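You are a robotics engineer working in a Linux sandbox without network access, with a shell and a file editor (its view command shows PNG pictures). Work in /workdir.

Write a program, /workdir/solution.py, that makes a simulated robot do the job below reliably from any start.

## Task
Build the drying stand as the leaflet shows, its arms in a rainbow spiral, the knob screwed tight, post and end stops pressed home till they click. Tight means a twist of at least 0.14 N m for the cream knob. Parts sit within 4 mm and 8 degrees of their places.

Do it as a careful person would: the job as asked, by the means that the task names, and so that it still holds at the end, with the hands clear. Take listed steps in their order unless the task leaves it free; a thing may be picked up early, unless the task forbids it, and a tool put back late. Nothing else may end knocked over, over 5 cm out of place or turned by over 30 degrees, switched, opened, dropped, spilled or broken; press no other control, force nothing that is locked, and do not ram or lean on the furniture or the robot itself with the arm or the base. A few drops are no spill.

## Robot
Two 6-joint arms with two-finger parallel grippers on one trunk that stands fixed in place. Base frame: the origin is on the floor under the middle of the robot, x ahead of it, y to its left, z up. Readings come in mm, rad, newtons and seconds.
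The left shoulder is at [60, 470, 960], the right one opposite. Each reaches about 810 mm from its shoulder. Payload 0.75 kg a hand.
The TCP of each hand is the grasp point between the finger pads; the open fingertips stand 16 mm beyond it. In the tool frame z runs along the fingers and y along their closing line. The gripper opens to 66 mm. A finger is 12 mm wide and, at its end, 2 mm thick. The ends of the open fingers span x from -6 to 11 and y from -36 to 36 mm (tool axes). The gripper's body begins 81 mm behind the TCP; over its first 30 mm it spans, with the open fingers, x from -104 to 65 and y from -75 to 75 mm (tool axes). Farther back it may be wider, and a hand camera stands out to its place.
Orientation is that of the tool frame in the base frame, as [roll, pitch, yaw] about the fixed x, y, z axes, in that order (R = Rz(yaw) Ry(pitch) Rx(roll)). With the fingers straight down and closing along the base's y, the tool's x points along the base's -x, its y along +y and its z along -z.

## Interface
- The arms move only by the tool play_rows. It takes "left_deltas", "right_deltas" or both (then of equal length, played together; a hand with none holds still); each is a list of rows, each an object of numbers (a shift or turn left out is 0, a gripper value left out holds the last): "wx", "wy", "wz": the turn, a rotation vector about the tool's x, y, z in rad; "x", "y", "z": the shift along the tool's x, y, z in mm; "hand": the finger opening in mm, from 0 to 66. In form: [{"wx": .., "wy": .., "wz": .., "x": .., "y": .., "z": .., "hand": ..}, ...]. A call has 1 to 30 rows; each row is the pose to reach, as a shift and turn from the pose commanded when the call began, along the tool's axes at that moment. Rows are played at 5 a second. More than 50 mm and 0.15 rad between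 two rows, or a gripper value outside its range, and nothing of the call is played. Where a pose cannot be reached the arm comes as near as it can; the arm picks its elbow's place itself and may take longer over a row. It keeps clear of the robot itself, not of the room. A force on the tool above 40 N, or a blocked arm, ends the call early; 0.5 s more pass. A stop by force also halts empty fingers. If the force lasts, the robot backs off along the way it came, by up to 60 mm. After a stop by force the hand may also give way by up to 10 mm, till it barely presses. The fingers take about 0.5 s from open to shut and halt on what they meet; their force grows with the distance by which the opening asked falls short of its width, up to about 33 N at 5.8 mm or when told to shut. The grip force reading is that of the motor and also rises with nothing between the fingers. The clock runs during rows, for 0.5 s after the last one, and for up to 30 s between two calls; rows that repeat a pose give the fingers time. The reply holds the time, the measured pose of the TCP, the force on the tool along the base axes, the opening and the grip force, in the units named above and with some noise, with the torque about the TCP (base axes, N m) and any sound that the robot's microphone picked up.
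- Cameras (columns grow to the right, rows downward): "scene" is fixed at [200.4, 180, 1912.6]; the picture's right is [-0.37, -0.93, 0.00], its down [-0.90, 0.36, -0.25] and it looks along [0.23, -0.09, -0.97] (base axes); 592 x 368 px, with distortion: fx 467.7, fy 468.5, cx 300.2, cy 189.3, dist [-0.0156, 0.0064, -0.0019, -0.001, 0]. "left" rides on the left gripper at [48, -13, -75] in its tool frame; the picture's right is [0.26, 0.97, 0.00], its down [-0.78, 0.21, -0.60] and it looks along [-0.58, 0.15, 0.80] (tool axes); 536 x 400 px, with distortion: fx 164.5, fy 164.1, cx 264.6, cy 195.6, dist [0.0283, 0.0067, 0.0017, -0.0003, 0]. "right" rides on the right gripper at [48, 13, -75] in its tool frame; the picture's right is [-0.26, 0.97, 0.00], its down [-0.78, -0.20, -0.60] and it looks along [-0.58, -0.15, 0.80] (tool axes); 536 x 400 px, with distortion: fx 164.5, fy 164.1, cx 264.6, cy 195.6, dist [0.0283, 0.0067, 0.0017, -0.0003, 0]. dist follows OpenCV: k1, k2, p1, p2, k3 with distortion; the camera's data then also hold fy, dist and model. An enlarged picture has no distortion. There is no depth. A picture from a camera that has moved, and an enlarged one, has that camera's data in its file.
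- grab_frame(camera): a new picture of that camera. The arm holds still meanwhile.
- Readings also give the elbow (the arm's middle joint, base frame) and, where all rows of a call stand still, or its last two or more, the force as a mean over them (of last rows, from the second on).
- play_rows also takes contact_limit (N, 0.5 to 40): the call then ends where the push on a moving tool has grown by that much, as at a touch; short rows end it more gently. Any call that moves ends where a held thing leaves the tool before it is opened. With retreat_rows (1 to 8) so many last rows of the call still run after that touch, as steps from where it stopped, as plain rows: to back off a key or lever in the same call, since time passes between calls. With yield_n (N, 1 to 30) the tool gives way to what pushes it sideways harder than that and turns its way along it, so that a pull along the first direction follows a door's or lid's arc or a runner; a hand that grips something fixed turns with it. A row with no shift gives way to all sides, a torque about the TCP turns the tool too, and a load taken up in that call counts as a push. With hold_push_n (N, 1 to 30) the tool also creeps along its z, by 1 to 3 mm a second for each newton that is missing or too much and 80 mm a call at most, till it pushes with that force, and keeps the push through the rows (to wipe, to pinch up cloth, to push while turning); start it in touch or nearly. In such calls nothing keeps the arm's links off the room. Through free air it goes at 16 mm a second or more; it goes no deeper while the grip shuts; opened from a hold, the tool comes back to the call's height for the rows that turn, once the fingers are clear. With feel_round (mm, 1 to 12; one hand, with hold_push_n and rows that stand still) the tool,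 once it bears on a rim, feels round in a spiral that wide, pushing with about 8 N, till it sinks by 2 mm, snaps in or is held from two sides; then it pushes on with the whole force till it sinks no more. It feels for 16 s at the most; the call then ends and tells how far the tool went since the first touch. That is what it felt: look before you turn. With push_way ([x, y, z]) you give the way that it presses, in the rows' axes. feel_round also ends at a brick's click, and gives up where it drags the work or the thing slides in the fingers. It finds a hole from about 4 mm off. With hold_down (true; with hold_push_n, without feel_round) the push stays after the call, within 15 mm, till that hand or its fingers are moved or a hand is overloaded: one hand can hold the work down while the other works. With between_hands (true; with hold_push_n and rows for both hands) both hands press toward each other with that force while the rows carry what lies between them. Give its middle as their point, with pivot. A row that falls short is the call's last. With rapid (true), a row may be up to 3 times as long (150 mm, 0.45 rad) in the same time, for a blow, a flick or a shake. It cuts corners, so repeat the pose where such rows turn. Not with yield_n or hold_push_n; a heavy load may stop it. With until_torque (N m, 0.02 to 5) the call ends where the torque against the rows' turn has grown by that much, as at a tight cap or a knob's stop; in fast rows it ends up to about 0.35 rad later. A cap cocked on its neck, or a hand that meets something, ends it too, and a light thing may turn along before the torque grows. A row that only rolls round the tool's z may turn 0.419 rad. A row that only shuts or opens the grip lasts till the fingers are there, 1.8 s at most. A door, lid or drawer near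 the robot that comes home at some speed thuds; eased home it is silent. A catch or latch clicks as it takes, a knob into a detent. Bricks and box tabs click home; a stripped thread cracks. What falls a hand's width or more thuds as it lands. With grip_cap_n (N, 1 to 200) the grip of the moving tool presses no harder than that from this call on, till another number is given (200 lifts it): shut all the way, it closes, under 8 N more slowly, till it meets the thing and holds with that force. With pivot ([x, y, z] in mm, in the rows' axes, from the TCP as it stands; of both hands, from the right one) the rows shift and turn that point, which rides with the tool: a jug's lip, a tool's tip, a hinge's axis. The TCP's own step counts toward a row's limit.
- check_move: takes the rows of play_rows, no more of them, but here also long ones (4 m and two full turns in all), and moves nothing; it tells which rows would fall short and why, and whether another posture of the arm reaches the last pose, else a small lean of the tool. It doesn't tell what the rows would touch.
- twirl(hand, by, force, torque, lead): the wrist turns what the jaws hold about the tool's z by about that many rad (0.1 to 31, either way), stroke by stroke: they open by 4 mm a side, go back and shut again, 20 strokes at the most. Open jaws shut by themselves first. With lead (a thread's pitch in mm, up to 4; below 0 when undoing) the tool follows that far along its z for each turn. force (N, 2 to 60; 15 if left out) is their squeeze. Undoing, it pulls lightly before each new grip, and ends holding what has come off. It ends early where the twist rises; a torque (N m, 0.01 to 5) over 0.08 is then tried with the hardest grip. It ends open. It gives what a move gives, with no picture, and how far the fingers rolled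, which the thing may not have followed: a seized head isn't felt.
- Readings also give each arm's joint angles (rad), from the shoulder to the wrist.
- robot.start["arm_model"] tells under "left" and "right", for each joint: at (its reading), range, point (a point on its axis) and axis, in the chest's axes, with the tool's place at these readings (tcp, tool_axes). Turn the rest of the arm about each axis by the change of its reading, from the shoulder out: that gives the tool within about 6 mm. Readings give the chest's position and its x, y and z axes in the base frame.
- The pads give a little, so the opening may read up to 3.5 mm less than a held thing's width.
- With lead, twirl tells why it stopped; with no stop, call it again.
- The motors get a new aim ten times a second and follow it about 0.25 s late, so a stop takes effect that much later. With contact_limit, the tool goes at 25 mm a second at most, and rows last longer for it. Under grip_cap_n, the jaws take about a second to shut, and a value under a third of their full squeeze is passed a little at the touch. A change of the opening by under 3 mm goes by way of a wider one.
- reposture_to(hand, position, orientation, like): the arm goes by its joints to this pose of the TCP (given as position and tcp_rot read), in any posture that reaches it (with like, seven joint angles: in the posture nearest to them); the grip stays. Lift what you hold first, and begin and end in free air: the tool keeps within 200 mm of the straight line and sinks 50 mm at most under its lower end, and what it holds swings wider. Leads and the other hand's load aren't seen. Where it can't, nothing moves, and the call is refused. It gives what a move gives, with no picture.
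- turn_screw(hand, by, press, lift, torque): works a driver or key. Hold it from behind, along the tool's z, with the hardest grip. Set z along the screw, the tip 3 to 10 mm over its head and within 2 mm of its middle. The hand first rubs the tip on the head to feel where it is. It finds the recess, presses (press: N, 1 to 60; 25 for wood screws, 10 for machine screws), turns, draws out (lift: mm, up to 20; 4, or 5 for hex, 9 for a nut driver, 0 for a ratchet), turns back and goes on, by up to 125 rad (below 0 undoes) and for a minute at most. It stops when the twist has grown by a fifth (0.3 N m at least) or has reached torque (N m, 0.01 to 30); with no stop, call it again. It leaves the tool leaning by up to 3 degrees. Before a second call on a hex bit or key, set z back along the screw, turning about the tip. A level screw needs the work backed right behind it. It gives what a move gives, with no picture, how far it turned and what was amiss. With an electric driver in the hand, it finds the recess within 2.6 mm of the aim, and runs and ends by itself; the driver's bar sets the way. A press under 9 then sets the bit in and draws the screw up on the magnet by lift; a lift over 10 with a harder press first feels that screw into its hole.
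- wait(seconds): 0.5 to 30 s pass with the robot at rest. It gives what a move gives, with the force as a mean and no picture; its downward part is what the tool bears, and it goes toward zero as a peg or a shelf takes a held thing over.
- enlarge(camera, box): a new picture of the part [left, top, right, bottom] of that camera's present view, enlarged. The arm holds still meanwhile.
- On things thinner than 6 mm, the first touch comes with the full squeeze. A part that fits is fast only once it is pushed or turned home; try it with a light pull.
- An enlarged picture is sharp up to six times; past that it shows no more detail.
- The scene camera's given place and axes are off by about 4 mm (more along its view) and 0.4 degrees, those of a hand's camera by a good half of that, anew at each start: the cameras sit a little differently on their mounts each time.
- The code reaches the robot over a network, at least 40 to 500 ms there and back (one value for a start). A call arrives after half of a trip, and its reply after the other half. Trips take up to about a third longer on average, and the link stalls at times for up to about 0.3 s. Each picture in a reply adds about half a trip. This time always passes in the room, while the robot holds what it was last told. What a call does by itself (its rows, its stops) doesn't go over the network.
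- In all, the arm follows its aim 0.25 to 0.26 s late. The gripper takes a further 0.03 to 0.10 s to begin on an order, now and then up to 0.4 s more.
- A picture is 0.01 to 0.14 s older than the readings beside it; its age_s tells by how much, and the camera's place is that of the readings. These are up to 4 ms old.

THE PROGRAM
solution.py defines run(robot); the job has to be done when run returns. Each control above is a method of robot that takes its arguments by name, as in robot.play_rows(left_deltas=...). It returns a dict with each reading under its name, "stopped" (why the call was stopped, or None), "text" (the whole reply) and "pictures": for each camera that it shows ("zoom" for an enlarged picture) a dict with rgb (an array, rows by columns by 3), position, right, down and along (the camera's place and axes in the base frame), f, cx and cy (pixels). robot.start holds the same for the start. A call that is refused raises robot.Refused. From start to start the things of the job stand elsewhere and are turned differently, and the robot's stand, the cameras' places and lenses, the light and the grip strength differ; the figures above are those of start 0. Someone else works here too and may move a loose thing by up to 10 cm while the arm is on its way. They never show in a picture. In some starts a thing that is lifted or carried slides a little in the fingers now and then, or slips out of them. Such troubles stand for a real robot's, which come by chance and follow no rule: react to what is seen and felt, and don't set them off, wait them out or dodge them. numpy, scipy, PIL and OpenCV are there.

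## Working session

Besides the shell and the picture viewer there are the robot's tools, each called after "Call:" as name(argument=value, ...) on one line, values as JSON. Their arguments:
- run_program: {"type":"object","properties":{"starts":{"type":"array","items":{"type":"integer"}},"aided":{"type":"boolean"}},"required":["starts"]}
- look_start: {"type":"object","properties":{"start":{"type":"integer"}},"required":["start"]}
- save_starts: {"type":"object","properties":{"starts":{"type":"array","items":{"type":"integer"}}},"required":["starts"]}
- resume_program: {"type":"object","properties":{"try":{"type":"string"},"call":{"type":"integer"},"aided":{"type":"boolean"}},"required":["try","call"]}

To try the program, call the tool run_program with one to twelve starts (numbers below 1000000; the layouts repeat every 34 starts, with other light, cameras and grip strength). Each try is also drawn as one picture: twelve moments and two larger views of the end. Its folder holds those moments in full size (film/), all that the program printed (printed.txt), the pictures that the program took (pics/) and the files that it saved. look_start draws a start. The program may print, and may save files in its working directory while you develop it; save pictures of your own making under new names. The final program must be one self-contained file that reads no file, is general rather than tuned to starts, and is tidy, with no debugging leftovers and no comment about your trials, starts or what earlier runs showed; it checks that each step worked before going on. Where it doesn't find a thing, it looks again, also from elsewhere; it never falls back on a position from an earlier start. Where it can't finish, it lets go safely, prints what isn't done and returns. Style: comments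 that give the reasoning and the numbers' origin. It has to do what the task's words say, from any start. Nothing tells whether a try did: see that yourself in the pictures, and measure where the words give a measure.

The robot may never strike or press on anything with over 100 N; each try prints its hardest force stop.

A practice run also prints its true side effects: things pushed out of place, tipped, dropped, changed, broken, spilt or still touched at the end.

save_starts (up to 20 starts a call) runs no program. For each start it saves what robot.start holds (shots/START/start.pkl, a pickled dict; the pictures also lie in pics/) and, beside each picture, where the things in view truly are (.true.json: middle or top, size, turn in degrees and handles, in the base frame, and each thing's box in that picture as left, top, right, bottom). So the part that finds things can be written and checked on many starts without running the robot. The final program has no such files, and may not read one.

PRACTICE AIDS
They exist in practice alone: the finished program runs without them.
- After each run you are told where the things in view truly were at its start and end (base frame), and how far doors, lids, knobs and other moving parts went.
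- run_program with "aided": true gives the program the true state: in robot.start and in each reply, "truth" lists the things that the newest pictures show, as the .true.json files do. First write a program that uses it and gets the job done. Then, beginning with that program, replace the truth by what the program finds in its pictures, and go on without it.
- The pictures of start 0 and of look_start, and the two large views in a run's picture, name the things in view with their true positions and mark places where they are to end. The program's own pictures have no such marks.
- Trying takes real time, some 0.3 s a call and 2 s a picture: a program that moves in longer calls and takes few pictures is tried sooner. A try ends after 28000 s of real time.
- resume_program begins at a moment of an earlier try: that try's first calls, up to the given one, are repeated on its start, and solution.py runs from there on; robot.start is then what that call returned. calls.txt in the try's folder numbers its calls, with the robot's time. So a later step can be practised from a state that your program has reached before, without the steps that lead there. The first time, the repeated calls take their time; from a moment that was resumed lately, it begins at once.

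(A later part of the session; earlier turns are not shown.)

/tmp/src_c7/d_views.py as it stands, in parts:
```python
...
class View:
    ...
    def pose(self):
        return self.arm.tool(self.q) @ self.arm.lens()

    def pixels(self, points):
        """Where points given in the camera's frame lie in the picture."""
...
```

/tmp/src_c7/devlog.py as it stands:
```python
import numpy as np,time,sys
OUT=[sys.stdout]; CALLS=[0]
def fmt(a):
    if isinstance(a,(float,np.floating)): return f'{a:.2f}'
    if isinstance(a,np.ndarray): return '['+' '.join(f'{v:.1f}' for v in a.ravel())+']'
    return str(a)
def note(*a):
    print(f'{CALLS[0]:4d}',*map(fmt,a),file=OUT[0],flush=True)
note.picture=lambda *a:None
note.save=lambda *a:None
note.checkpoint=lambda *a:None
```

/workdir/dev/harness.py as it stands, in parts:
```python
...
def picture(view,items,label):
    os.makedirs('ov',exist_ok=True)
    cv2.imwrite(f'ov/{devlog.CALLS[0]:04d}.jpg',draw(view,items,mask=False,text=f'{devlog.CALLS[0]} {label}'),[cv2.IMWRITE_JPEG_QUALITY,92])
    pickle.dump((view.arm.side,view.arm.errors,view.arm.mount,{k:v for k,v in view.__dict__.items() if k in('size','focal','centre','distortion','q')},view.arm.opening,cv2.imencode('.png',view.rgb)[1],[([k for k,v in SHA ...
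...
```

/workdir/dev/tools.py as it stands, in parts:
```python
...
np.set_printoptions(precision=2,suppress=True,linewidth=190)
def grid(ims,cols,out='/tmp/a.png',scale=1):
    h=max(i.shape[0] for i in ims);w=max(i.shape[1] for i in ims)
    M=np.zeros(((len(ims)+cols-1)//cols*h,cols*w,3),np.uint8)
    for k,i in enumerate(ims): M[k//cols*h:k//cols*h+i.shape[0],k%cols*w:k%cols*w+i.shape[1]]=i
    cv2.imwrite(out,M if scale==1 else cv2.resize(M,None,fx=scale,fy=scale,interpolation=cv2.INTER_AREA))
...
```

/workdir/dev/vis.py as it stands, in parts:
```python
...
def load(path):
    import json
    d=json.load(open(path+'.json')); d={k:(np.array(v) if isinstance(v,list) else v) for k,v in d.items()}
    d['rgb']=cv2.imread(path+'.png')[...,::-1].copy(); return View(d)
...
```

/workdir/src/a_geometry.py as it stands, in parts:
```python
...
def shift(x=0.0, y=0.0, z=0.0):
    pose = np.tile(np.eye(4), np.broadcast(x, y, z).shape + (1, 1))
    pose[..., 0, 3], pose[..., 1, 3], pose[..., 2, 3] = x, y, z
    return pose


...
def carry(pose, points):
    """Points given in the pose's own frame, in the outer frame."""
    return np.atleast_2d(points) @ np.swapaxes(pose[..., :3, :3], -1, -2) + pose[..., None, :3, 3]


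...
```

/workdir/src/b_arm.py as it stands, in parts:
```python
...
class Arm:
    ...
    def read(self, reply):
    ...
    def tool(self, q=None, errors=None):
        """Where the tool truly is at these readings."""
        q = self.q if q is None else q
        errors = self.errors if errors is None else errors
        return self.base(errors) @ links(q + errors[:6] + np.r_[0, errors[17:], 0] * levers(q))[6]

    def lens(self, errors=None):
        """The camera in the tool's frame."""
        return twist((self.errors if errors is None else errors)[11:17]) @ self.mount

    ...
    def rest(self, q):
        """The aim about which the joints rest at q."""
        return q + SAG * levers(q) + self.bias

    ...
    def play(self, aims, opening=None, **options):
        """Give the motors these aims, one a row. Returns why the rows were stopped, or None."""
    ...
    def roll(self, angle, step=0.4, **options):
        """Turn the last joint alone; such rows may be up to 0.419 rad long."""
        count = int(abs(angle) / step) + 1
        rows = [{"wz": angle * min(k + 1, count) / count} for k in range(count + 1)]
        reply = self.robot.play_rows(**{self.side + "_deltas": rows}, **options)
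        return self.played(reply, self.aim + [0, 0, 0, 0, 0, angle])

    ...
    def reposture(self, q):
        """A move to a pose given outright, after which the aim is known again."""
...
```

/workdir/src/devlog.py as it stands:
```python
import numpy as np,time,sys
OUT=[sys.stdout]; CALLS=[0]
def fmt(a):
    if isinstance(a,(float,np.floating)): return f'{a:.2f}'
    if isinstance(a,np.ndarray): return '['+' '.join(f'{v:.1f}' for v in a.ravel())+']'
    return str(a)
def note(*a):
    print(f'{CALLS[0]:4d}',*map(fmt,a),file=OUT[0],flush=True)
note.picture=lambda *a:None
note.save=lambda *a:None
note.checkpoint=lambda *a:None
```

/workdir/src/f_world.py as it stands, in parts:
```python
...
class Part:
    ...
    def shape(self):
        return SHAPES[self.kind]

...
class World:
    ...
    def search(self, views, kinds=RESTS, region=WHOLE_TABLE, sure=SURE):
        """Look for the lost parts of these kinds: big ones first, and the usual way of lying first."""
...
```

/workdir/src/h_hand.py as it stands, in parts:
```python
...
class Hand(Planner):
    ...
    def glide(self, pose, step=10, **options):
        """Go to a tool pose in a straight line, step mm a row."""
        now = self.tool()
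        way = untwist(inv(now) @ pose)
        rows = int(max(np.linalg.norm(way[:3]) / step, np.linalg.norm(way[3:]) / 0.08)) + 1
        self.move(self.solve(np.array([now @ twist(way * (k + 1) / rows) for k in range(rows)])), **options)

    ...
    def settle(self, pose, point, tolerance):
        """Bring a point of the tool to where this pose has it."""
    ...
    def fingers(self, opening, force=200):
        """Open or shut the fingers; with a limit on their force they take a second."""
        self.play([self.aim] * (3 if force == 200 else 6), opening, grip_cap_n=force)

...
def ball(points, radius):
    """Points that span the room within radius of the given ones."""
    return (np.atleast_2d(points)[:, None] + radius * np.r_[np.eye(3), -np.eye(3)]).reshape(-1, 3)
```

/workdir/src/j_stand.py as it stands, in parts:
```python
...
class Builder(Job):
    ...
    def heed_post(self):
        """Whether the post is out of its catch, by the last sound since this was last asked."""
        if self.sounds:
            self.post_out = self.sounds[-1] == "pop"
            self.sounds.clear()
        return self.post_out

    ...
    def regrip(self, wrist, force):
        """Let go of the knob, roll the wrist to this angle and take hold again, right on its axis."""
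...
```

```bash
cd /workdir; cat kk; for s in 0 1 2 3; do echo == $s; ./kk 058_start$s | tail -n +2 | cut -c1-2500; done
```

```text
#!/bin/bash
# compact knob log
awk '/STEP knob/{f=1} /STEP red arm/{f=0} f' /workdir/runs/$1/log.txt | grep -E " knob 0|stroke|tighten|reseat|heard|TROUBLE" | python3 -c "
import sys,re
o=''
for l in sys.stdin:
    w=l.replace('[','').replace(']','').split()
    if w[1]=='knob': o+='\n%s K(%s %s %s)'%(w[0],*w[3:6])
    elif w[1]=='stroke': o+=' S%s q%s M%s op%s'%(w[2][0],w[3],w[4],w[8])
    elif w[1]=='tighten': o+=' %d'%round(float(w[4]))
    elif w[1]=='reseat': o+=' r'
    elif 'heard' in l: o+=' <'+l.split('heard:')[1].strip()+'>'
    else: o+=' '+l.strip()[:50]
print(o)"
== 0
655 K(-1.7 0.1 7.0) SF q2.69 M0.10 op31.00
664 K(-1.6 -0.2 6.1) SF q2.70 M0.07 op31.30
671 K(-1.6 0.0 5.0) SF q2.70 M0.08 op31.70
683 K(-1.8 -0.2 3.7) SF q2.69 M0.10 op31.30
691 K(-1.8 -0.1 2.9) SF q2.69 M0.10 op31.00
699 K(-1.7 -0.2 1.8) SF q2.69 M0.15 op31.00
706 K(-1.5 0.0 0.7) SF q2.68 M0.11 op31.00
714 K(-1.6 0.1 -0.3) ST q-1.22 M-0.25 op31.70
723 K(-1.6 -0.4 -0.7) 9 <pop> -1
739 K(-1.1 -1.0 -1.0) r r r r <snap> r
756 K(-1.6 -0.1 -0.3) <pop> ST q-2.27 M-0.23 op31.30
767 K(-1.2 -0.7 -0.7) r r r r r r <snap> r
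791 K(-1.9 0.0 0.3) -1 -1 2 4 -1 5 3 -1 -3 -4
815 K(-1.9 -0.1 -0.0) <pop> ST q1.33 M-0.06 op18.00
828 K(-1.4 -2.5 -0.3) r <snap> r
841 K(-2.1 -0.0 -0.1) 1 2 16 16
== 1
670 K(-1.8 0.6 6.9) SF q2.69 M0.05 op31.60
680 K(-1.9 0.5 5.9) SF q2.69 M0.08 op31.20
686 K(-1.9 0.4 4.7) SF q2.69 M0.11 op30.80
692 K(-1.8 0.6 3.5) SF q2.69 M0.07 op31.20
701 K(-1.9 0.5 2.6) SF q2.69 M0.11 op31.20
708 K(-1.8 0.6 1.6) SF q2.70 M0.11 op31.20
714 K(-2.0 0.5 0.5) SF q2.69 M0.07 op31.20
720 K(-2.1 0.7 -0.6) ST q2.44 M-0.09 op31.60
727 K(-1.9 0.3 -1.4) 10 8 8 12 12 14 14 10 6
757 K(-2.0 0.9 -1.5) 0 0 12 10 0 10 12 16
== 2
659 K(-1.7 0.2 6.4) SF q2.69 M0.10 op31.10
668 K(-1.6 -0.2 5.3) SF q2.69 M0.09 op30.80
677 K(-1.8 0.3 4.4) SF q2.69 M0.10 op31.10
686 K(-1.8 0.2 3.2) SF q2.69 M0.07 op30.80
692 K(-1.8 0.5 2.0) SF q2.69 M0.09 op31.10
699 K(-1.7 0.2 1.0) SF q2.69 M0.12 op31.50
706 K(-1.7 0.2 -0.0) SF q2.69 M0.09 op31.50
713 K(-1.9 0.2 -1.0) ST q1.84 M-0.15 op31.10
720 K(-2.1 0.1 -2.0) 6 8 4 4 6 6 12 12 20
== 3
655 K(-0.8 1.5 6.9) SF q2.69 M0.10 op32.50
663 K(-0.5 1.4 6.0) SF q2.69 M0.07 op32.80
669 K(-0.5 1.4 4.9) SF q2.69 M0.10 op32.80
679 K(-0.5 1.4 3.8) SF q2.68 M0.14 op32.80
687 K(-0.5 1.6 2.6) SF q2.69 M0.11 op32.80
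694 K(-0.1 1.4 1.4) SF q2.69 M0.09 op32.80
702 K(-0.2 1.9 0.3) SF q2.69 M0.10 op33.00
712 K(-0.1 1.8 -0.6) ST q-1.98 M-0.16 op31.40
722 K(0.0 2.1 -0.8) 13 9 1 6 -6 1 7 19 <pop> 3
743 K(-0.3 1.5 -1.4) r r <snap> r
755 K(-0.0 2.1 -0.7) 3 1 1 3 4 4 1 2 -3 6
778 K(-0.0 2.3 -0.9) <pop> ST q-1.49 M-0.09 op32.80
786 K(-0.3 1.9 -1.6) r r r r <snap> r
803 K(-0.4 2.4 -0.8) <pop> -3
818 K(-0.6 1.7 -1.3) r <snap> r
827 K(-0.2 2.4 -0.8) <pop> ST q-2.33 M-0.07 op28.00
835 K(-1.4 2.5 -1.4) r <snap> r
845 K(-0.6 2.4 -0.6) 18 <pop> -2
858 K(-1.0 1.7 -1.3) r <snap> r
872 K(-0.5 2.5 -0.9) 5 2 7 8 10 5 12 19
```

```bash
cd /workdir; ./kk 058_start10 | tail -n +2 | head -20 | cut -c1-300; sed -n '668,700p' runs/058_start10/calls.txt | cut -c1-150; grep -n "CHECKPOINT" runs/058_start10/log.txt | tail -3; python3 - <<'E'
import json,glob
f=glob.glob('/workdir/shots/0/*/*true.json')+glob.glob('/workdir/shots/0/*true.json')
print(f[:3]); d=json.load(open(f[0])); print(json.dumps(d)[:900])
E
```

```text
613 K(-1.1 -0.1 6.8) SF q2.69 M0.09 op31.00
621 K(-1.3 -0.2 5.6) SF q2.70 M0.06 op31.00
630 K(-1.6 -0.0 4.2) SF q2.69 M0.07 op31.00
641 K(-1.4 0.1 3.6) SF q2.69 M0.09 op31.00
654 K(-1.6 0.1 2.1) SF q2.69 M0.10 op31.40
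662 K(-1.6 -0.3 1.3) SF q2.69 M0.05 op31.70
672 K(-1.5 -0.2 0.2) SF q2.70 M0.09 op31.00
682 K(-1.8 -0.2 -0.9) ST q-0.93 M-0.19 op31.40
693 K(-1.5 -0.4 -1.4) 8 <pop> -1
702 K(-0.8 -0.7 -1.4) r <snap> r
711 K(-1.9 -0.2 -1.1) <pop> ST q0.12 M-0.08 op30.70
720 K(-1.1 -1.0 -1.5) r <snap> r
729 K(-1.8 -0.4 -1.3) <pop> 2
741 K(-0.5 -1.1 -1.6) r r r r <snap> r
756 K(-1.8 -0.2 -0.9) <pop> <snap> ST q-0.50 M-0.13 op31.70
765 K(-1.8 -0.2 -1.5) -2 9 4 11 4 <pop> 0
783 K(-0.8 -0.8 -1.8) r r <snap> r
795 K(-1.7 -0.3 -1.3) <pop> -3
806 K(-0.3 -1.3 -1.7) r r <snap> r
817 K(-1.5 -0.3 -1.4) <pop> ST q-0.52 M-0.06 op31.00
668 1179.3 s play_rows
669 1185.1 s play_rows
670 1186.7 s play_rows
671 1190.6 s play_rows
672 1190.9 s enlarge
673 1192.3 s play_rows
674 1193.5 s play_rows
675 1194.7 s play_rows
676 1195.9 s play_rows
677 1199.2 s play_rows
678 1200.5 s play_rows
679 1206.3 s play_rows
680 1207.7 s play_rows
681 1211.5 s play_rows
682 1211.8 s enlarge
683 1213.2 s play_rows
684 1214.4 s play_rows
685 1215.6 s play_rows
686 1216.9 s play_rows
687 1218.0 s play_rows
688 1221.4 s play_rows
689 1222.6 s play_rows
690 1225.8 s play_rows
691 1227.1 s play_rows
692 1229.2 s play_rows
693 1229.5 s enlarge
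694 1233.4 s play_rows
695 1235.4 s play_rows
696 1236.6 s play_rows
697 1237.8 s play_rows
698 1239.0 s play_rows
699 1240.2 s play_rows
700 1241.6 s play_rows
591: 535 CHECKPOINT purple held clock 946.40 real 848
629: 565 CHECKPOINT collar held clock 991.70 real 897
663: 593 CHECKPOINT knob held clock 1033.00 real 957
['/workdir/shots/0/pics/000_scene.true.json', '/workdir/shots/0/pics/000_right.true.json', '/workdir/shots/0/pics/000_left.true.json']
{"time_s": 0.0, "things": [{"name": "cream stand foot", "centre": [545.0, 40.0, 756.0], "size": [140.0, 140.0, 40.0], "yaw": -90.0, "tilt": 0, "foot_top_z": [736.0, 776.0], "box": [276, 138, 329, 190]}, {"name": "white drip dish", "centre": [549.0, 419.0, 745.0], "size": [114.0, 114.0, 18.0], "yaw": 91.0, "tilt": 0, "foot_top_z": [736.0, 754.0], "box": [140, 190, 186, 235]}, {"name": "white sleeve", "centre": [566.0, 222.0, 766.0], "size": [26.0, 26.0, 60.0], "yaw": -96.0, "tilt": 0, "foot_top_z": [736.0, 796.0], "box": [226, 170, 239, 186]}, {"name": "red stand arm", "centre": [445.0, -230.0, 747.0], "size": [138.0, 32.0, 22.0], "yaw": -90.0, "tilt": 0, "foot_top_z": [736.0, 758.0], "box": [386, 151, 436, 175]}, {"name": "orange stand arm", "centre": [371.0, 400.0, 747.0], "size": [138.0, 32.0, 22.0], "yaw": 90.0, "tilt": 0, "foot_top_z": [736.0, 758.0], "box": [165, 262, 220, 289]}, {"
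```

```bash
cd /workdir; for s in 4 10; do echo == $s; ./kk 058_start$s | tail -n +8 | cut -c1-200 | head -40; done; ls runs | tail -32
```

```text
== 4
667 K(-1.4 0.3 0.1) SF q2.69 M0.09 op31.10
677 K(-1.5 0.2 -0.9) ST q0.15 M-0.26 op31.80
684 K(-1.5 0.1 -1.4) <pop> 0
696 K(-1.3 -0.3 -1.7) r r r <snap> r
712 K(-1.3 0.3 -1.3) <pop> ST q-1.42 M-0.03 op31.10
723 K(-1.6 -0.3 -1.6) r r <snap> r
736 K(-1.7 0.0 -1.2) 0 1 1 -3 -1 0 -2 0 2 1
756 K(-1.6 0.2 -1.4) <pop> ST q-1.27 M-0.03 op31.10
763 K(-1.6 -0.1 -1.6) r <snap> r
777 K(-1.5 0.1 -1.5) <pop> -3
790 K(-1.6 -0.6 -1.6) r r r r <snap> r
807 K(-1.6 0.2 -1.3) <pop> ST q-1.30 M-0.10 op31.10
819 K(-3.1 -0.1 -1.5) r r <snap> r
830 K(-1.6 0.1 -1.1) 2 2 1 2 6 2 3 -5 1 1
850 K(-1.4 0.1 -1.2) <pop> ST q-2.54 M-0.14 op31.10
857 K(-2.7 0.5 -1.4) r r r <snap> r
874 K(-1.3 0.3 -1.2) 8 <pop> -1
889 K(-3.0 0.5 -1.4) r <snap> r
898 K(-1.5 0.4 -1.1) 0 7 4 4 1 -2 0 -2 -1 1
919 K(-1.5 0.2 -1.2) ST q-1.58 M-0.08 op30.80
930 K(-1.5 0.6 -1.5) -2 11 21 <pop> -1
947 K(-2.0 0.2 -1.9) r r r r r <snap> r
964 K(-1.2 0.3 -1.1) 3 2 5 0 2 1 0 2 0 0
983 K(-1.8 0.5 -1.5) ST q-1.66 M-0.22 op32.50
993 K(-1.6 0.2 -1.4) 16 <pop> -4
1008 K(-1.8 -0.3 -1.6)
== 10
672 K(-1.5 -0.2 0.2) SF q2.70 M0.09 op31.00
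682 K(-1.8 -0.2 -0.9) ST q-0.93 M-0.19 op31.40
693 K(-1.5 -0.4 -1.4) 8 <pop> -1
702 K(-0.8 -0.7 -1.4) r <snap> r
711 K(-1.9 -0.2 -1.1) <pop> ST q0.12 M-0.08 op30.70
720 K(-1.1 -1.0 -1.5) r <snap> r
729 K(-1.8 -0.4 -1.3) <pop> 2
741 K(-0.5 -1.1 -1.6) r r r r <snap> r
756 K(-1.8 -0.2 -0.9) <pop> <snap> ST q-0.50 M-0.13 op31.70
765 K(-1.8 -0.2 -1.5) -2 9 4 11 4 <pop> 0
783 K(-0.8 -0.8 -1.8) r r <snap> r
795 K(-1.7 -0.3 -1.3) <pop> -3
806 K(-0.3 -1.3 -1.7) r r <snap> r
817 K(-1.5 -0.3 -1.4) <pop> ST q-0.52 M-0.06 op31.00
827 K(-0.3 -1.6 -1.6) r r r <snap> r
845 K(-1.6 -0.4 -1.2) -1 -3 2 0 -2 -3 2 1 1 2
864 K(-1.5 -0.2 -1.4) <pop> ST q-0.31 M-0.09 op24.80
877 K(-0.2 -1.1 -1.8) r r r r r r <snap> r
896 K(-1.3 -0.6 -0.8) -1 -1 -1 -6 -1 -3 -2 -5 0 -5
920 K(-1.6 -0.2 -1.2) <pop> ST q-1.23 M-0.03 op31.40
932 K(-0.1 -1.0 -1.6) r <snap> r
944 K(-1.5 -0.3 -1.3) <pop> 2
040_start0
041_start0
042_start0
043_start0
044_start0
045_start0
046_start0
047_start0
048_start0
049_start0
050_start0
051_start0
052_start0
053_start0
054_start0
055_start0
056_start0
057_start10
057_start12
057_start4
057_start6
057_start7
057_start9
058_start0
058_start1
058_start10
058_start2
058_start3
058_start4
058_start5
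058_start6
059_start10
```

```bash
cd /workdir; sed -n '679,684p' runs/059_start10/calls.txt; head -3 runs/059_start10/calls.txt; cat > dev/kn2.py <<'E'
from harness import *
def fixup(job):
    R=job.right; k=job.parts['knob']; R.load=None; k.state='fitted'; k.pose=job.site@PLACES['knob']; k.pose=shift(-1.5,0,-1)@k.pose
    R.read(job.robot.start); R.reposture(R.rest(R.q)); job.sounds.clear(); job.post_out=False
def tr(job,cam='right'):
    job.robot.enlarge(camera=cam,box=[0,0,536,400]) if 0 else job.robot.grab_frame(camera=cam); t=job.robot.truth or []
    note('ST','{'+' '.join(f"{x['name'].split()[-1][:2] if 'arm' not in x['name'] else x['name'][:2]}{x['yaw']:.0f}" for x in t if re.search('knob|post|foot|collar',x['name']))+'}')
def step(job,a):
    R=job.right; R.roll(a); s=list(job.sounds); job.heed_post()
    note('ST',f'{R.q[5]:.2f}:{R.moment[2]*100:.0f}'+''.join('<'+x+'>' for x in s)); return R.moment[2]
def push(job,F):
    R=job.right; R.push(F); s=list(job.sounds); job.heed_post(); note('ST',f'PUSH{F}:{R.moment[2]*100:.0f}/{R.force[0]:.0f},{R.force[1]:.0f},{R.force[2]:.0f}'+''.join('<'+x+'>' for x in s))
E
cat > dev/script.py <<'E'
from kn2 import *
FROM='058'
def script(job):
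    LIMIT[0]=700; R=job.right
    fixup(job); job.regrip(-2.7,8); tr(job); push(job,7)
    for k in range(6): step(job,.02)
    tr(job); n=0; M=0
    while R.q[5]<1 and M<.16 and not job.post_out:
        M=step(job,.05); n+=1
        if n%6==0: tr(job)
    tr(job); note('ST','FINE8')
    for k in range(12):
        step(job,.02)
        if k%3==2: tr(job)
    R.fingers(52); job.regrip(R.q[5],200); tr(job); push(job,7); note('ST','FINE33')
    for k in range(40):
        M=step(job,.012)
        if k%3==2: tr(job)
        if job.post_out: break
    tr(job); note('ST','AFTER')
    for k in range(25):
        M=step(job,.02)
        if k%3==2: tr(job)
        if M>.4: break
    tr(job); note('ST','BACK')
    push(job,18)
    for k in range(40):
        M=step(job,-.04)
        if k%3==2: tr(job)
        if not job.post_out: break
    tr(job)
E
cat ks
```

```text
679 1206.3 s play_rows
680 1207.7 s play_rows
681 1211.5 s play_rows
682 1212.5 s reposture_to
683 1213.9 s play_rows
684 1215.1 s play_rows
1 2.4 s reposture_to
2 4.2 s reposture_to
3 6.0 s play_rows
#!/bin/bash
grep -E "^ *[0-9]+ (ST|TRUTH|END)|Error" /workdir/runs/$1/log.txt | sed -E 's/^ *[0-9]+ ST //; s/^ *[0-9]+ TRUTH(.*)/|\1|/' | tr '\n' ' ' | sed 's/|/\n/g'; echo
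```

Call:
resume_program(try="058_start10", call=681, aided=true)

```text
start 10: the program ran to its end; ended at 1355 s after 134 calls; force stops 0; side effects: stand knob is still touched; picture: runs/060_start10/film.png
truly, at the start (base frame, mm): cream stand foot middle [476.0, 69.0, 756.0], turned -59.0 degrees; white drip dish middle [480.0, 464.0, 745.0], turned -106.0 degrees; white sleeve middle [583.0, 427.0, 766.0], turned -124.0 degrees; red stand arm middle [345.0, -180.0, 747.0], turned -90.0 degrees; orange stand arm middle [280.0, 360.0, 747.0], turned 90.0 degrees; yellow stand arm middle [410.0, -180.0, 747.0], turned -90.0 degrees; green stand arm middle [430.0, 277.0, 747.0], turned 126.0 degrees; blue stand arm middle [280.0, -180.0, 747.0], turned -90.0 degrees; purple stand arm middle [337.0, 369.0, 747.0], turned -87.0 degrees; steel collar middle [375.0, -349.0, 738.0], turned -141.0 degrees; steel post middle [280.0, 83.0, 755.0], turned 176.0 degrees; white end stop middle [485.0, -110.0, 746.0], turned -90.0 degrees; white end stop middle [485.0, -160.0, 746.0], turned -90.0 degrees; white end stop middle [485.0, -210.0, 746.0], turned -90.0 degrees; white end stop middle [545.0, -110.0, 746.0], turned -90.0 degrees; white end stop middle [545.0, -160.0, 746.0], turned -90.0 degrees
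truly, at the end (base frame, mm): cream stand foot middle [469.0, -533.0, 750.0], turned -47.0 degrees; white drip dish middle [469.0, -532.0, 779.0], turned 131.0 degrees; white sleeve middle [469.0, -533.0, 803.0], turned 144.0 degrees; red stand arm middle [483.0, -480.0, 844.0], turned 75.0 degrees; orange stand arm middle [429.0, -495.0, 862.0], turned 136.0 degrees; yellow stand arm middle [416.0, -549.0, 879.0], turned -163.0 degrees; green stand arm middle [457.0, -587.0, 897.0], turned -102.0 degrees; blue stand arm middle [510.0, -569.0, 914.0], turned -41.0 degrees; purple stand arm middle [521.0, -515.0, 932.0], turned 19.0 degrees; steel collar middle [468.0, -533.0, 946.0], turned -155.0 degrees; white end stop middle [485.0, -110.0, 746.0], turned -90.0 degrees; white end stop middle [485.0, -160.0, 746.0], turned -90.0 degrees; white end stop middle [485.0, -210.0, 746.0], turned -90.0 degrees; white end stop middle [545.0, -110.0, 746.0], turned -90.0 degrees; white end stop middle [545.0, -160.0, 746.0], turned -90.0 degrees; white end stop middle [587.0, -268.0, 746.0], turned -149.0 degrees
```

```bash
cd /workdir; ./ks 060_start10; grep " knob 0" runs/060_start10/log.txt
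```

```text
{fo-46 co-161} PUSH7:3/1,-1,5 -2.68:9 -2.67:5 -2.65:9 -2.63:11 -2.60:8 -2.59:10 {fo-46 co-161} -2.54:9 -2.49:7 -2.43:4 -2.39:7 -2.33:8 -2.29:8 {fo-46 co-161} -2.24:8 -2.19:3 -2.14:8 -2.09:7 -2.04:6 -1.98:9 {fo-46 co-161} -1.94:6 -1.89:9 -1.84:11 -1.79:3 -1.74:11 -1.69:9 {fo-46 co-161} -1.64:9 -1.59:12 -1.54:8 -1.49:12 -1.44:15 -1.40:10 {fo-46 co-162} -1.34:18 {fo-46 co-162} FINE8 -1.32:18 -1.30:19 -1.28:21 {fo-46 co-162} -1.27:18 -1.25:22 -1.23:20 {fo-46 co-162} -1.21:22 -1.18:23 -1.16:20 {fo-46 co-162} -1.15:21 -1.13:14 -1.11:18 {fo-47 co-162} {fo-47 co-161} PUSH7:1/1,-0,8 FINE33 -1.09:24 -1.08:36 -1.07:34 {fo-47 co-161} -1.07:35 -1.05:32 -1.03:31 {fo-47 co-161} -1.03:25 -1.01:26 -0.99:22 {fo-47 co-161} -0.99:20 -0.97:16 -0.96:22 {fo-47 co-161} -0.95:19 -0.93:25 -0.93:21 {fo-47 co-162} -0.91:25 -0.90:26 -0.89:28 {fo-47 co-162} -0.88:34 -0.88:27 -0.86:33 {fo-47 co-162} -0.84:6<pop> {fo-47 co-162} AFTER -0.81:4 -0.79:6 -0.78:12 {fo-47 co-164} -0.76:14 -0.74:26 -0.73:35 {fo-47 co-166} -0.71:31 -0.69:41 {fo-47 co-167} BACK PUSH18:20/-0,-0,17 -0.71:-2 -0.74:-9 -0.78:-10 {fo-47 co-164} -0.82:-9 -0.86:-10 -0.90:-11 {fo-47 co-158} -0.93:-27 -0.98:-28 -1.01:-33<snap> {fo-47 co-155} {fo-47 co-155}  727 END real 537 clock 1353.80 
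 597   knob 0.83 [-1.6 -0.2 -1.0]
 662   knob 0.75 [-1.5 -0.4 -1.2]
```

```bash
cd /workdir; cat >> dev/kn2.py <<'E'
def level(job,F,n=10,a=.025,P=7):
    R=job.right; note('ST',f'|G{F}'); R.fingers(0,F); R.push(P); M=[]
    for k in range(n):
        M.append(step(job,a))
        if job.post_out: break
    R.play([np.r_[R.rest(R.q)[:5],R.aim[5]-.008]]*3,52,grip_cap_n=200); tr(job)
E
cat > dev/script.py <<'E'
from kn2 import *
FROM='058'
def script(job):
    LIMIT[0]=900; R=job.right
    fixup(job); job.regrip(-2.7,8); push(job,7); R.roll(.8,.1); R.fingers(52); tr(job)
    level(job,8,6,.1); level(job,8,6)
    for F in (10,12,14,16,18,21,24):
        if not job.post_out: level(job,F,8)
    note('ST','|RESEAT'); job.regrip(R.q[5],8)
    for F in (10,18):
        if job.post_out: push(job,F)
    for k in range(6):
        if job.post_out: step(job,-.04)
    R.fingers(52); tr(job)
    if job.post_out:
        R.fingers(0,20); push(job,18)
        for k in range(25):
            if job.post_out: step(job,-.04)
        R.fingers(52); tr(job)
    job.regrip(-2.7,8); R.fingers(52); tr(job)
    for F in (8,10,12,14,16):
        if not job.post_out: level(job,F,7,.04)
E
```

```text
(no output)
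```

Call:
resume_program(try="058_start10", call=681, aided=true)

```text
start 10: the program ran to its end; ended at 1337 s after 92 calls; force stops 0; side effects: none; picture: runs/061_start10/film.png
truly, at the start (base frame, mm): cream stand foot middle [476.0, 69.0, 756.0], turned -59.0 degrees; white drip dish middle [480.0, 464.0, 745.0], turned -106.0 degrees; white sleeve middle [583.0, 427.0, 766.0], turned -124.0 degrees; red stand arm middle [345.0, -180.0, 747.0], turned -90.0 degrees; orange stand arm middle [280.0, 360.0, 747.0], turned 90.0 degrees; yellow stand arm middle [410.0, -180.0, 747.0], turned -90.0 degrees; green stand arm middle [430.0, 277.0, 747.0], turned 126.0 degrees; blue stand arm middle [280.0, -180.0, 747.0], turned -90.0 degrees; purple stand arm middle [337.0, 369.0, 747.0], turned -87.0 degrees; steel collar middle [375.0, -349.0, 738.0], turned -141.0 degrees; steel post middle [280.0, 83.0, 755.0], turned 176.0 degrees; white end stop middle [485.0, -110.0, 746.0], turned -90.0 degrees; white end stop middle [485.0, -160.0, 746.0], turned -90.0 degrees; white end stop middle [485.0, -210.0, 746.0], turned -90.0 degrees; white end stop middle [545.0, -110.0, 746.0], turned -90.0 degrees; white end stop middle [545.0, -160.0, 746.0], turned -90.0 degrees
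truly, at the end (base frame, mm): cream stand foot middle [469.0, -531.0, 750.0], turned -45.0 degrees; white drip dish middle [469.0, -530.0, 779.0], turned 132.0 degrees; white sleeve middle [470.0, -532.0, 803.0], turned 144.0 degrees; red stand arm middle [483.0, -478.0, 844.0], turned 75.0 degrees; orange stand arm middle [429.0, -493.0, 862.0], turned 136.0 degrees; yellow stand arm middle [416.0, -547.0, 879.0], turned -163.0 degrees; green stand arm middle [457.0, -585.0, 897.0], turned -103.0 degrees; blue stand arm middle [508.0, -571.0, 914.0], turned -46.0 degrees; purple stand arm middle [523.0, -520.0, 933.0], turned 12.0 degrees; steel collar middle [470.0, -532.0, 946.0], turned -123.0 degrees; white end stop middle [485.0, -110.0, 746.0], turned -90.0 degrees; white end stop middle [485.0, -160.0, 746.0], turned -90.0 degrees; white end stop middle [485.0, -210.0, 746.0], turned -90.0 degrees; white end stop middle [545.0, -110.0, 746.0], turned -90.0 degrees; white end stop middle [545.0, -160.0, 746.0], turned -90.0 degrees; white end stop middle [587.0, -268.0, 746.0], turned -149.0 degrees
```

```bash
cd /workdir; ./ks 061_start10; grep " knob 0" runs/061_start10/log.txt
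```

```text
PUSH7:3/2,-1,6 {fo-46 co-161} 
G8 -1.81:8 -1.71:7 -1.61:10 -1.51:11 -1.41:8 -1.31:7 {fo-46 co-161} 
G8 -1.30:17 -1.27:5<pop> {fo-46 co-162} 
RESEAT PUSH10:-2/-1,-1,7 PUSH18:-1/4,-0,13 -1.30:-5 -1.35:-6 -1.38:-8 -1.41:-19 -1.46:-18 -1.50:-25 {fo-46 co-158} PUSH18:-1/2,0,17 -1.54:-11 -1.58:-13 -1.62:-13 -1.66:-20 -1.70:-32 -1.73:-30 -1.78:-25 -1.81:-22 -1.85:-24 -1.90:-20 -1.94:-22 -1.98:-20 -2.02:-21 -2.06:-20 -2.09:-23 -2.13:-29 -2.17:-29 -2.21:-36 -2.25:-36 -2.29:-37 -2.33:-37 -2.37:-25 -2.41:-43 -2.45:-36 -2.49:-31 {fo-45 co-123} {fo-45 co-123}  685 END real 321 clock 1336.00 
 597   knob 0.83 [-1.6 -0.2 -1.0]
 626   knob 0.78 [-1.2 0.1 -1.2]
 676   knob 0.81 [-1.7 0.6 -0.7]
```

```bash
cd /workdir; ls runs/060_start10/pics | grep png | tr '\n' ' '; ls runs/061_start10/pics | grep png | tr '\n' ' '; grep -n "knob" src/c_shapes.py; python3 - <<'E'
import json,glob
d=json.load(open('/workdir/shots/0/pics/000_scene.true.json'))
print([t for t in d['things'] if 'knob' in t['name'] or 'collar' in t['name']])
E
```

```text
740_zoom.png 747_right.png 755_right.png 762_right.png 769_right.png 776_right.png 783_right.png 785_right.png 789_right.png 794_right.png 798_right.png 802_right.png 806_zoom.png 815_right.png 820_right.png 824_right.png 828_right.png 832_right.png 836_right.png 840_right.png 844_right.png 846_right.png 850_right.png 854_right.png 858_right.png 863_right.png 867_right.png 871_right.png 872_right.png 740_zoom.png 750_right.png 760_right.png 766_right.png 769_zoom.png 788_right.png 817_right.png 820_zoom.png 829_right.png 187:    "knob": Shape().turned([(0, 1.8), (16.15, 1.8), (16.15, 20), (14.9, 22), (0, 22)], smooth=[2]).block(16.7, 22),
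[{'name': 'steel collar', 'centre': [581.0, -85.0, 740.0], 'size': [30.0, 30.0, 9.0], 'yaw': -52.0, 'tilt': 0, 'foot_top_z': [736.0, 745.0], 'box': [335, 130, 346, 142]}]
```

```bash
cd /workdir; python3 - <<'E'
import cv2,numpy as np
r='runs/060_start10/pics/'
a=cv2.imread(r+'740_zoom.png'); b=cv2.imread(r+'806_zoom.png')
names=['783','785','789','794','798','802','815','820','824','828','832','836','840','844','846','850']
t=[]
for n in names:
    im=cv2.imread(r+n+'_right.png')[150:300,190:340]
    im=cv2.resize(im,None,fx=1.8,fy=1.8,interpolation=cv2.INTER_CUBIC); cv2.putText(im,n,(4,16),0,.5,(0,0,255)); t.append(im)
g=np.vstack([np.hstack(t[i:i+4]) for i in range(0,16,4)])
top=np.hstack([a,b]); top=cv2.resize(top,(g.shape[1],int(top.shape[0]*g.shape[1]/top.shape[1])))
cv2.imwrite('/tmp/a.png',np.vstack([top,g]))
E
```

```text
(no output)
```

View /tmp/a.png

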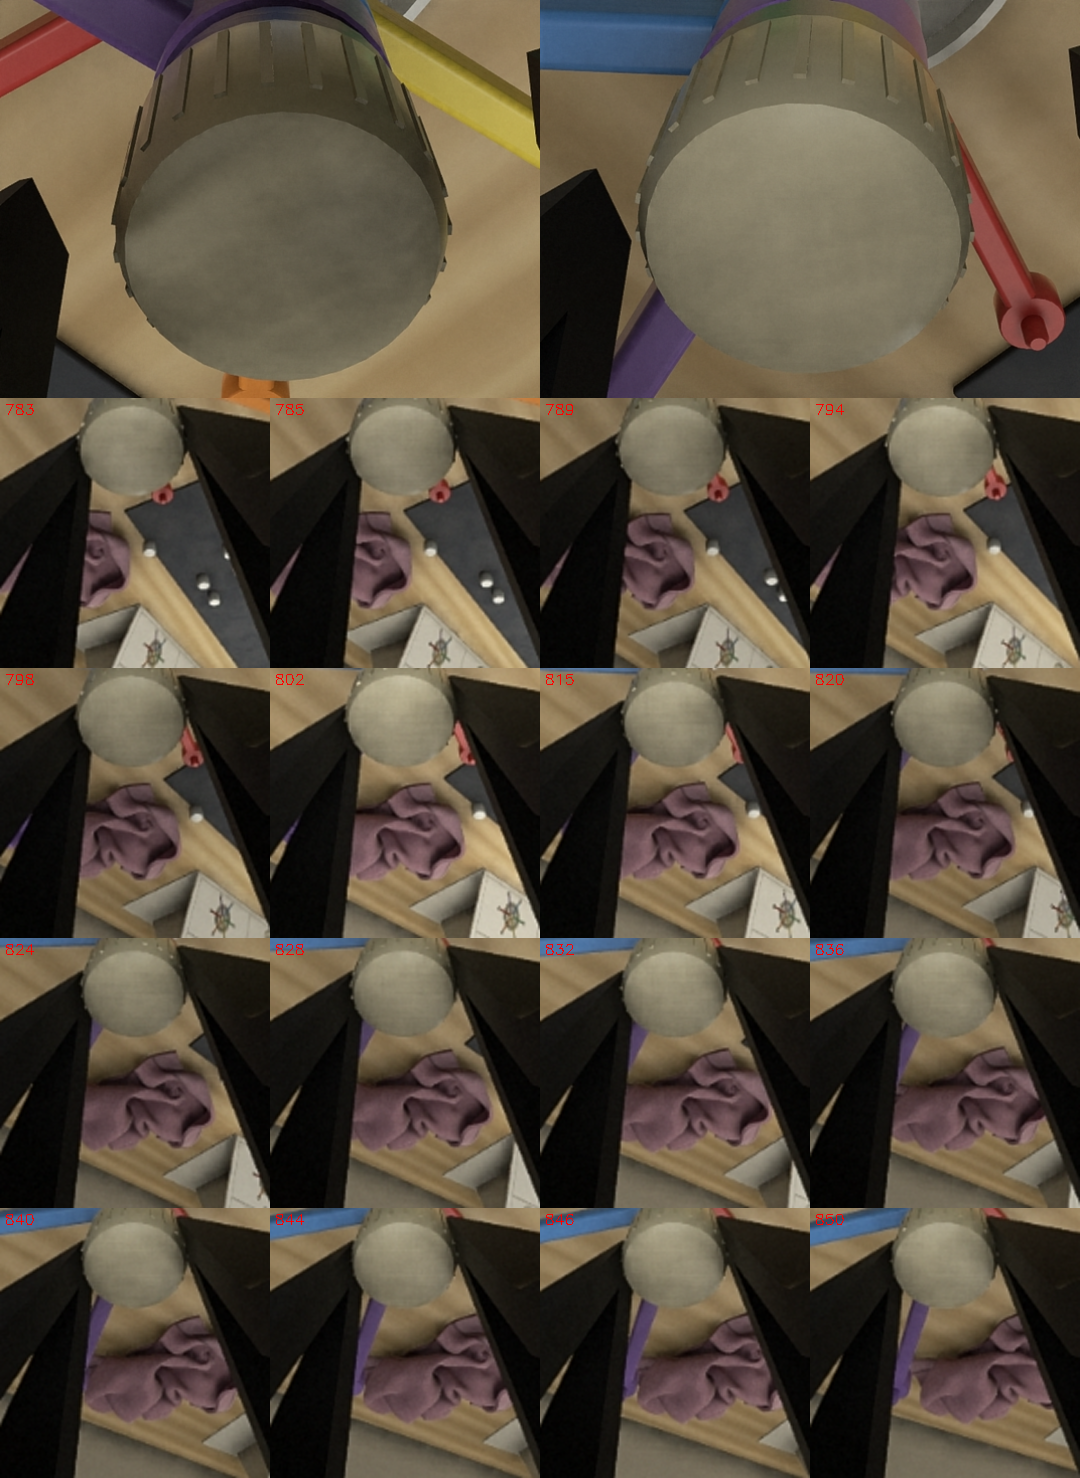

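```bash
cd /workdir; cat >> dev/kn2.py <<'E'
REC=[]
def shot(job,label):
    R=job.right; k=job.parts['knob']; v=R.picture(ball(k.middle,22))
    th=np.arange(0,360,.25)*DEG; T=R.tool(); c=carry(inv(T),k.pose[:3,3])[0]
    rows=[]
    for h in np.arange(4,20,1.):
        p=np.c_[c[0]+16.4*np.cos(th),c[1]+16.4*np.sin(th),c[2]-h+0*th]
        px=v.pixels(carry(inv(R.lens()),p)).astype(np.float32)
        rows.append(cv2.remap(v.rgb,px[None,:,0],px[None,:,1],cv2.INTER_LINEAR)[0])
    REC.append((label,R.q[5],R.moment[2],R.force.copy(),R.opening,job.post_out,np.array(rows))); pickle.dump(REC,open('rec.pkl','wb'))
def steps(job,label,n,a,top=9,until=None):
    note('ST','|'+label); was=job.post_out
    for k in range(n):
        M=step(job,a); shot(job,label)
        if abs(M)>top or job.post_out!=was: break
E
cat > dev/script.py <<'E'
from kn2 import *
FROM='058'
def script(job):
    LIMIT[0]=1000; R=job.right
    fixup(job); job.regrip(-2.7,200); push(job,4); shot(job,'a')
    steps(job,'free33',12,.012,.3)
    R.fingers(52); job.regrip(R.q[5],8); push(job,7); shot(job,'b')
    steps(job,'free8',4,.2); steps(job,'near8',18,.04)
    if not job.post_out:
        R.fingers(0,14); shot(job,'c'); steps(job,'g14',20,.015)
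    if not job.post_out:
        R.fingers(0,25); shot(job,'d'); steps(job,'g25',20,.015)
    note('ST','|TOP'); R.fingers(52); shot(job,'e'); tr(job)
    R.glide(R.tool()@shift(z=-24),6); R.fingers(0); k=job.parts['knob']
    tips=np.array([0,0,16.]); R.settle(shift(*(carry(k.pose,24*UP)-carry(R.tool(),tips))[0])@R.tool(),tips,1)
    R.glide(R.tool()@shift(z=3),2,free=False)
    for F in (8,14,20,28):
        if job.post_out: push(job,F)
    R.glide(R.tool()@shift(z=-10),6); R.fingers(52); tr(job)
E
```

```text
(no output)
```

Call:
resume_program(try="058_start10", call=681)

```text
start 10: the program ran to its end; ended at 1295 s after 81 calls; force stops 0; side effects: none; picture: runs/062_start10/film.png
truly, at the start (base frame, mm): cream stand foot middle [476.0, 69.0, 756.0], turned -59.0 degrees; white drip dish middle [480.0, 464.0, 745.0], turned -106.0 degrees; white sleeve middle [583.0, 427.0, 766.0], turned -124.0 degrees; red stand arm middle [345.0, -180.0, 747.0], turned -90.0 degrees; orange stand arm middle [280.0, 360.0, 747.0], turned 90.0 degrees; yellow stand arm middle [410.0, -180.0, 747.0], turned -90.0 degrees; green stand arm middle [430.0, 277.0, 747.0], turned 126.0 degrees; blue stand arm middle [280.0, -180.0, 747.0], turned -90.0 degrees; purple stand arm middle [337.0, 369.0, 747.0], turned -87.0 degrees; steel collar middle [375.0, -349.0, 738.0], turned -141.0 degrees; steel post middle [280.0, 83.0, 755.0], turned 176.0 degrees; white end stop middle [485.0, -110.0, 746.0], turned -90.0 degrees; white end stop middle [485.0, -160.0, 746.0], turned -90.0 degrees; white end stop middle [485.0, -210.0, 746.0], turned -90.0 degrees; white end stop middle [545.0, -110.0, 746.0], turned -90.0 degrees; white end stop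 middle [545.0, -160.0, 746.0], turned -90.0 degrees
truly, at the end (base frame, mm): cream stand foot middle [469.0, -532.0, 750.0], turned -46.0 degrees; white drip dish middle [470.0, -532.0, 779.0], turned 131.0 degrees; white sleeve middle [470.0, -533.0, 803.0], turned 142.0 degrees; red stand arm middle [488.0, -481.0, 844.0], turned 70.0 degrees; orange stand arm middle [433.0, -491.0, 862.0], turned 131.0 degrees; yellow stand arm middle [415.0, -544.0, 879.0], turned -169.0 degrees; green stand arm middle [451.0, -585.0, 897.0], turned -110.0 degrees; blue stand arm middle [505.0, -575.0, 914.0], turned -50.0 degrees; purple stand arm middle [524.0, -523.0, 932.0], turned 11.0 degrees; steel collar middle [469.0, -533.0, 946.0], turned -164.0 degrees; white end stop middle [485.0, -110.0, 746.0], turned -90.0 degrees; white end stop middle [485.0, -160.0, 746.0], turned -90.0 degrees; white end stop middle [485.0, -210.0, 746.0], turned -90.0 degrees; white end stop middle [545.0, -110.0, 746.0], turned -90.0 degrees; white end stop middle [545.0, -160.0, 746.0], turned -90.0 degrees; white end stop middle [587.0, -268.0, 746.0], turned -149.0 degrees
```

```bash
cd /workdir; ./ks 062_start10; grep " knob 0" runs/062_start10/log.txt; tail -5 runs/062_start10/log.txt | cut -c1-200
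```

```text
PUSH4:1/-1,-1,3 
free33 -2.70:25 -2.69:7<pop> PUSH7:0/-1,1,5 
free8 -2.49:13 -2.29:19 -2.08:12 -1.88:-1 
near8 -1.84:3 -1.80:7 -1.76:10 -1.73:15 -1.69:20 -1.64:20 -1.61:26 -1.57:23 -1.53:26 -1.49:16 -1.45:17 -1.40:12 -1.36:13 -1.33:13 -1.28:11 -1.24:11 -1.20:5 -1.17:8 
TOP {} PUSH8:3/0,1,8 PUSH14:2/1,-1,14 PUSH20:-1/-2,0,19 PUSH28:-5/-1,0,30 {}  674 END real 239 clock 1294.20 
 597   knob 0.83 [-1.6 -0.2 -1.0]
 612   knob 0.83 [-1.6 -0.1 -1.0]
 670 ST PUSH20:-1/-2,0,19
 671 ST PUSH28:-5/-1,0,30
 672    move right 2 [-0.1 -3.6 3.8 2.0 -7.9 -2.0] bias [0.0 0.0 -0.7 0.0 0.6 0.0] [-0.2 -0.2 -2.9]
 674 ST {}
 674 END real 239 clock 1294.20
```

```bash
cd /workdir; python3 - <<'E'
import pickle,numpy as np,cv2
R=pickle.load(open('runs/062_start10/rec.pkl','rb'))
im=np.vstack([cv2.resize(r[6][4:14],None,fx=1,fy=2) for r in R])
g=im.astype(float).mean(2); cols=np.nonzero(g.mean(0)>5)[0]; print(cols.min(),cols.max(),im.shape)
im=np.roll(im,720,1)[:,400:1040]
cv2.imwrite('/tmp/a.png',cv2.resize(cv2.normalize(im[...,::-1],None,0,400,cv2.NORM_MINMAX),None,fx=1.5,fy=1.5))
for r in R: print(r[0],round(r[1],3),r[2],r[3],r[4],r[5])
E
```

```text
0 1439 (540, 1440, 3)
a -2.699 0.01 [-0.7 -0.8  2.6] 30.4 False
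free33 -2.699 0.25 [ 0.7 -0.2  3.6] 30.4 False
free33 -2.689 0.07 [1.2 0.1 3.5] 30.4 True
b -2.679 0.0 [-1.2  1.2  5.2] 31.0 True
free8 -2.491 0.13 [ 0.6 -0.7  3. ] 31.0 True
free8 -2.286 0.19 [-1.3  0.9  2.7] 31.4 True
free8 -2.082 0.12 [ 1.1 -0.3  4.4] 31.7 True
free8 -1.878 -0.01 [3.6 0.4 3.5] 30.4 True
near8 -1.842 0.03 [0.1 0.4 1.4] 30.0 True
near8 -1.802 0.07 [0.8 0.2 2.8] 29.7 True
near8 -1.765 0.1 [2.4 0.1 4.9] 29.4 True
near8 -1.727 0.15 [-2.1  0.3  1.6] 29.7 True
near8 -1.69 0.2 [-0.7  0.5  2.3] 30.0 True
near8 -1.644 0.2 [-0.9  0.8  1.2] 30.4 True
near8 -1.607 0.26 [-0.6  0.9  1. ] 30.4 True
near8 -1.567 0.23 [0.1 0.6 1.2] 30.7 True
near8 -1.527 0.26 [-0.7  1.   1.1] 31.0 True
near8 -1.485 0.16 [-0.2 -0.3  1. ] 31.4 True
near8 -1.447 0.17 [-1.3  1.2  0.1] 31.4 True
near8 -1.4 0.12 [ 3.7 -0.3  2. ] 31.4 True
near8 -1.363 0.13 [1.1 0.2 2.2] 31.7 True
near8 -1.328 0.13 [-1.   0.3  0.6] 31.4 True
near8 -1.28 0.11 [ 3.3 -0.8  4.7] 31.4 True
near8 -1.244 0.11 [-0.5  0.3 -0.1] 31.4 True
near8 -1.204 0.05 [0.8 0.3 1.2] 31.0 True
near8 -1.165 0.08 [-2.5  0.2  0.1] 30.7 True
e -1.161 0.04 [ 0.22 -0.26  1.  ] 51.8 True
```

View /tmp/a.png

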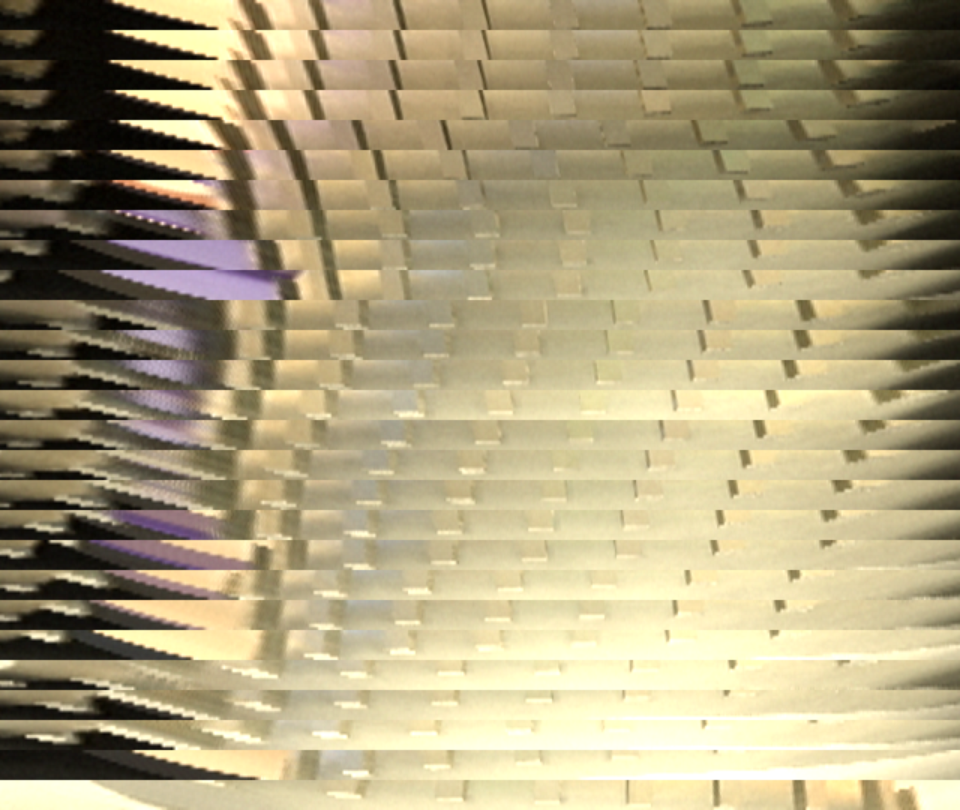

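```bash
cd /workdir; grep -c twirl runs/*/calls.txt | grep -v ":0"; for f in $(grep -l twirl runs/*/calls.txt); do d=$(dirname $f); echo == $d; grep -i -E "twirl|twist|stroke" $d/log.txt | cut -c1-330 | head -8; done 2>/dev/null | head -70
```

```text
runs/030_start0/calls.txt:3
== runs/030_start0
strokes: 5
 617 CHECKPOINT twirled clock 993.80 real 95
strokes: 4
 620 CHECKPOINT twirled clock 1061.30 real 171
strokes: 4
 623 CHECKPOINT twirled clock 1132.60 real 246
```

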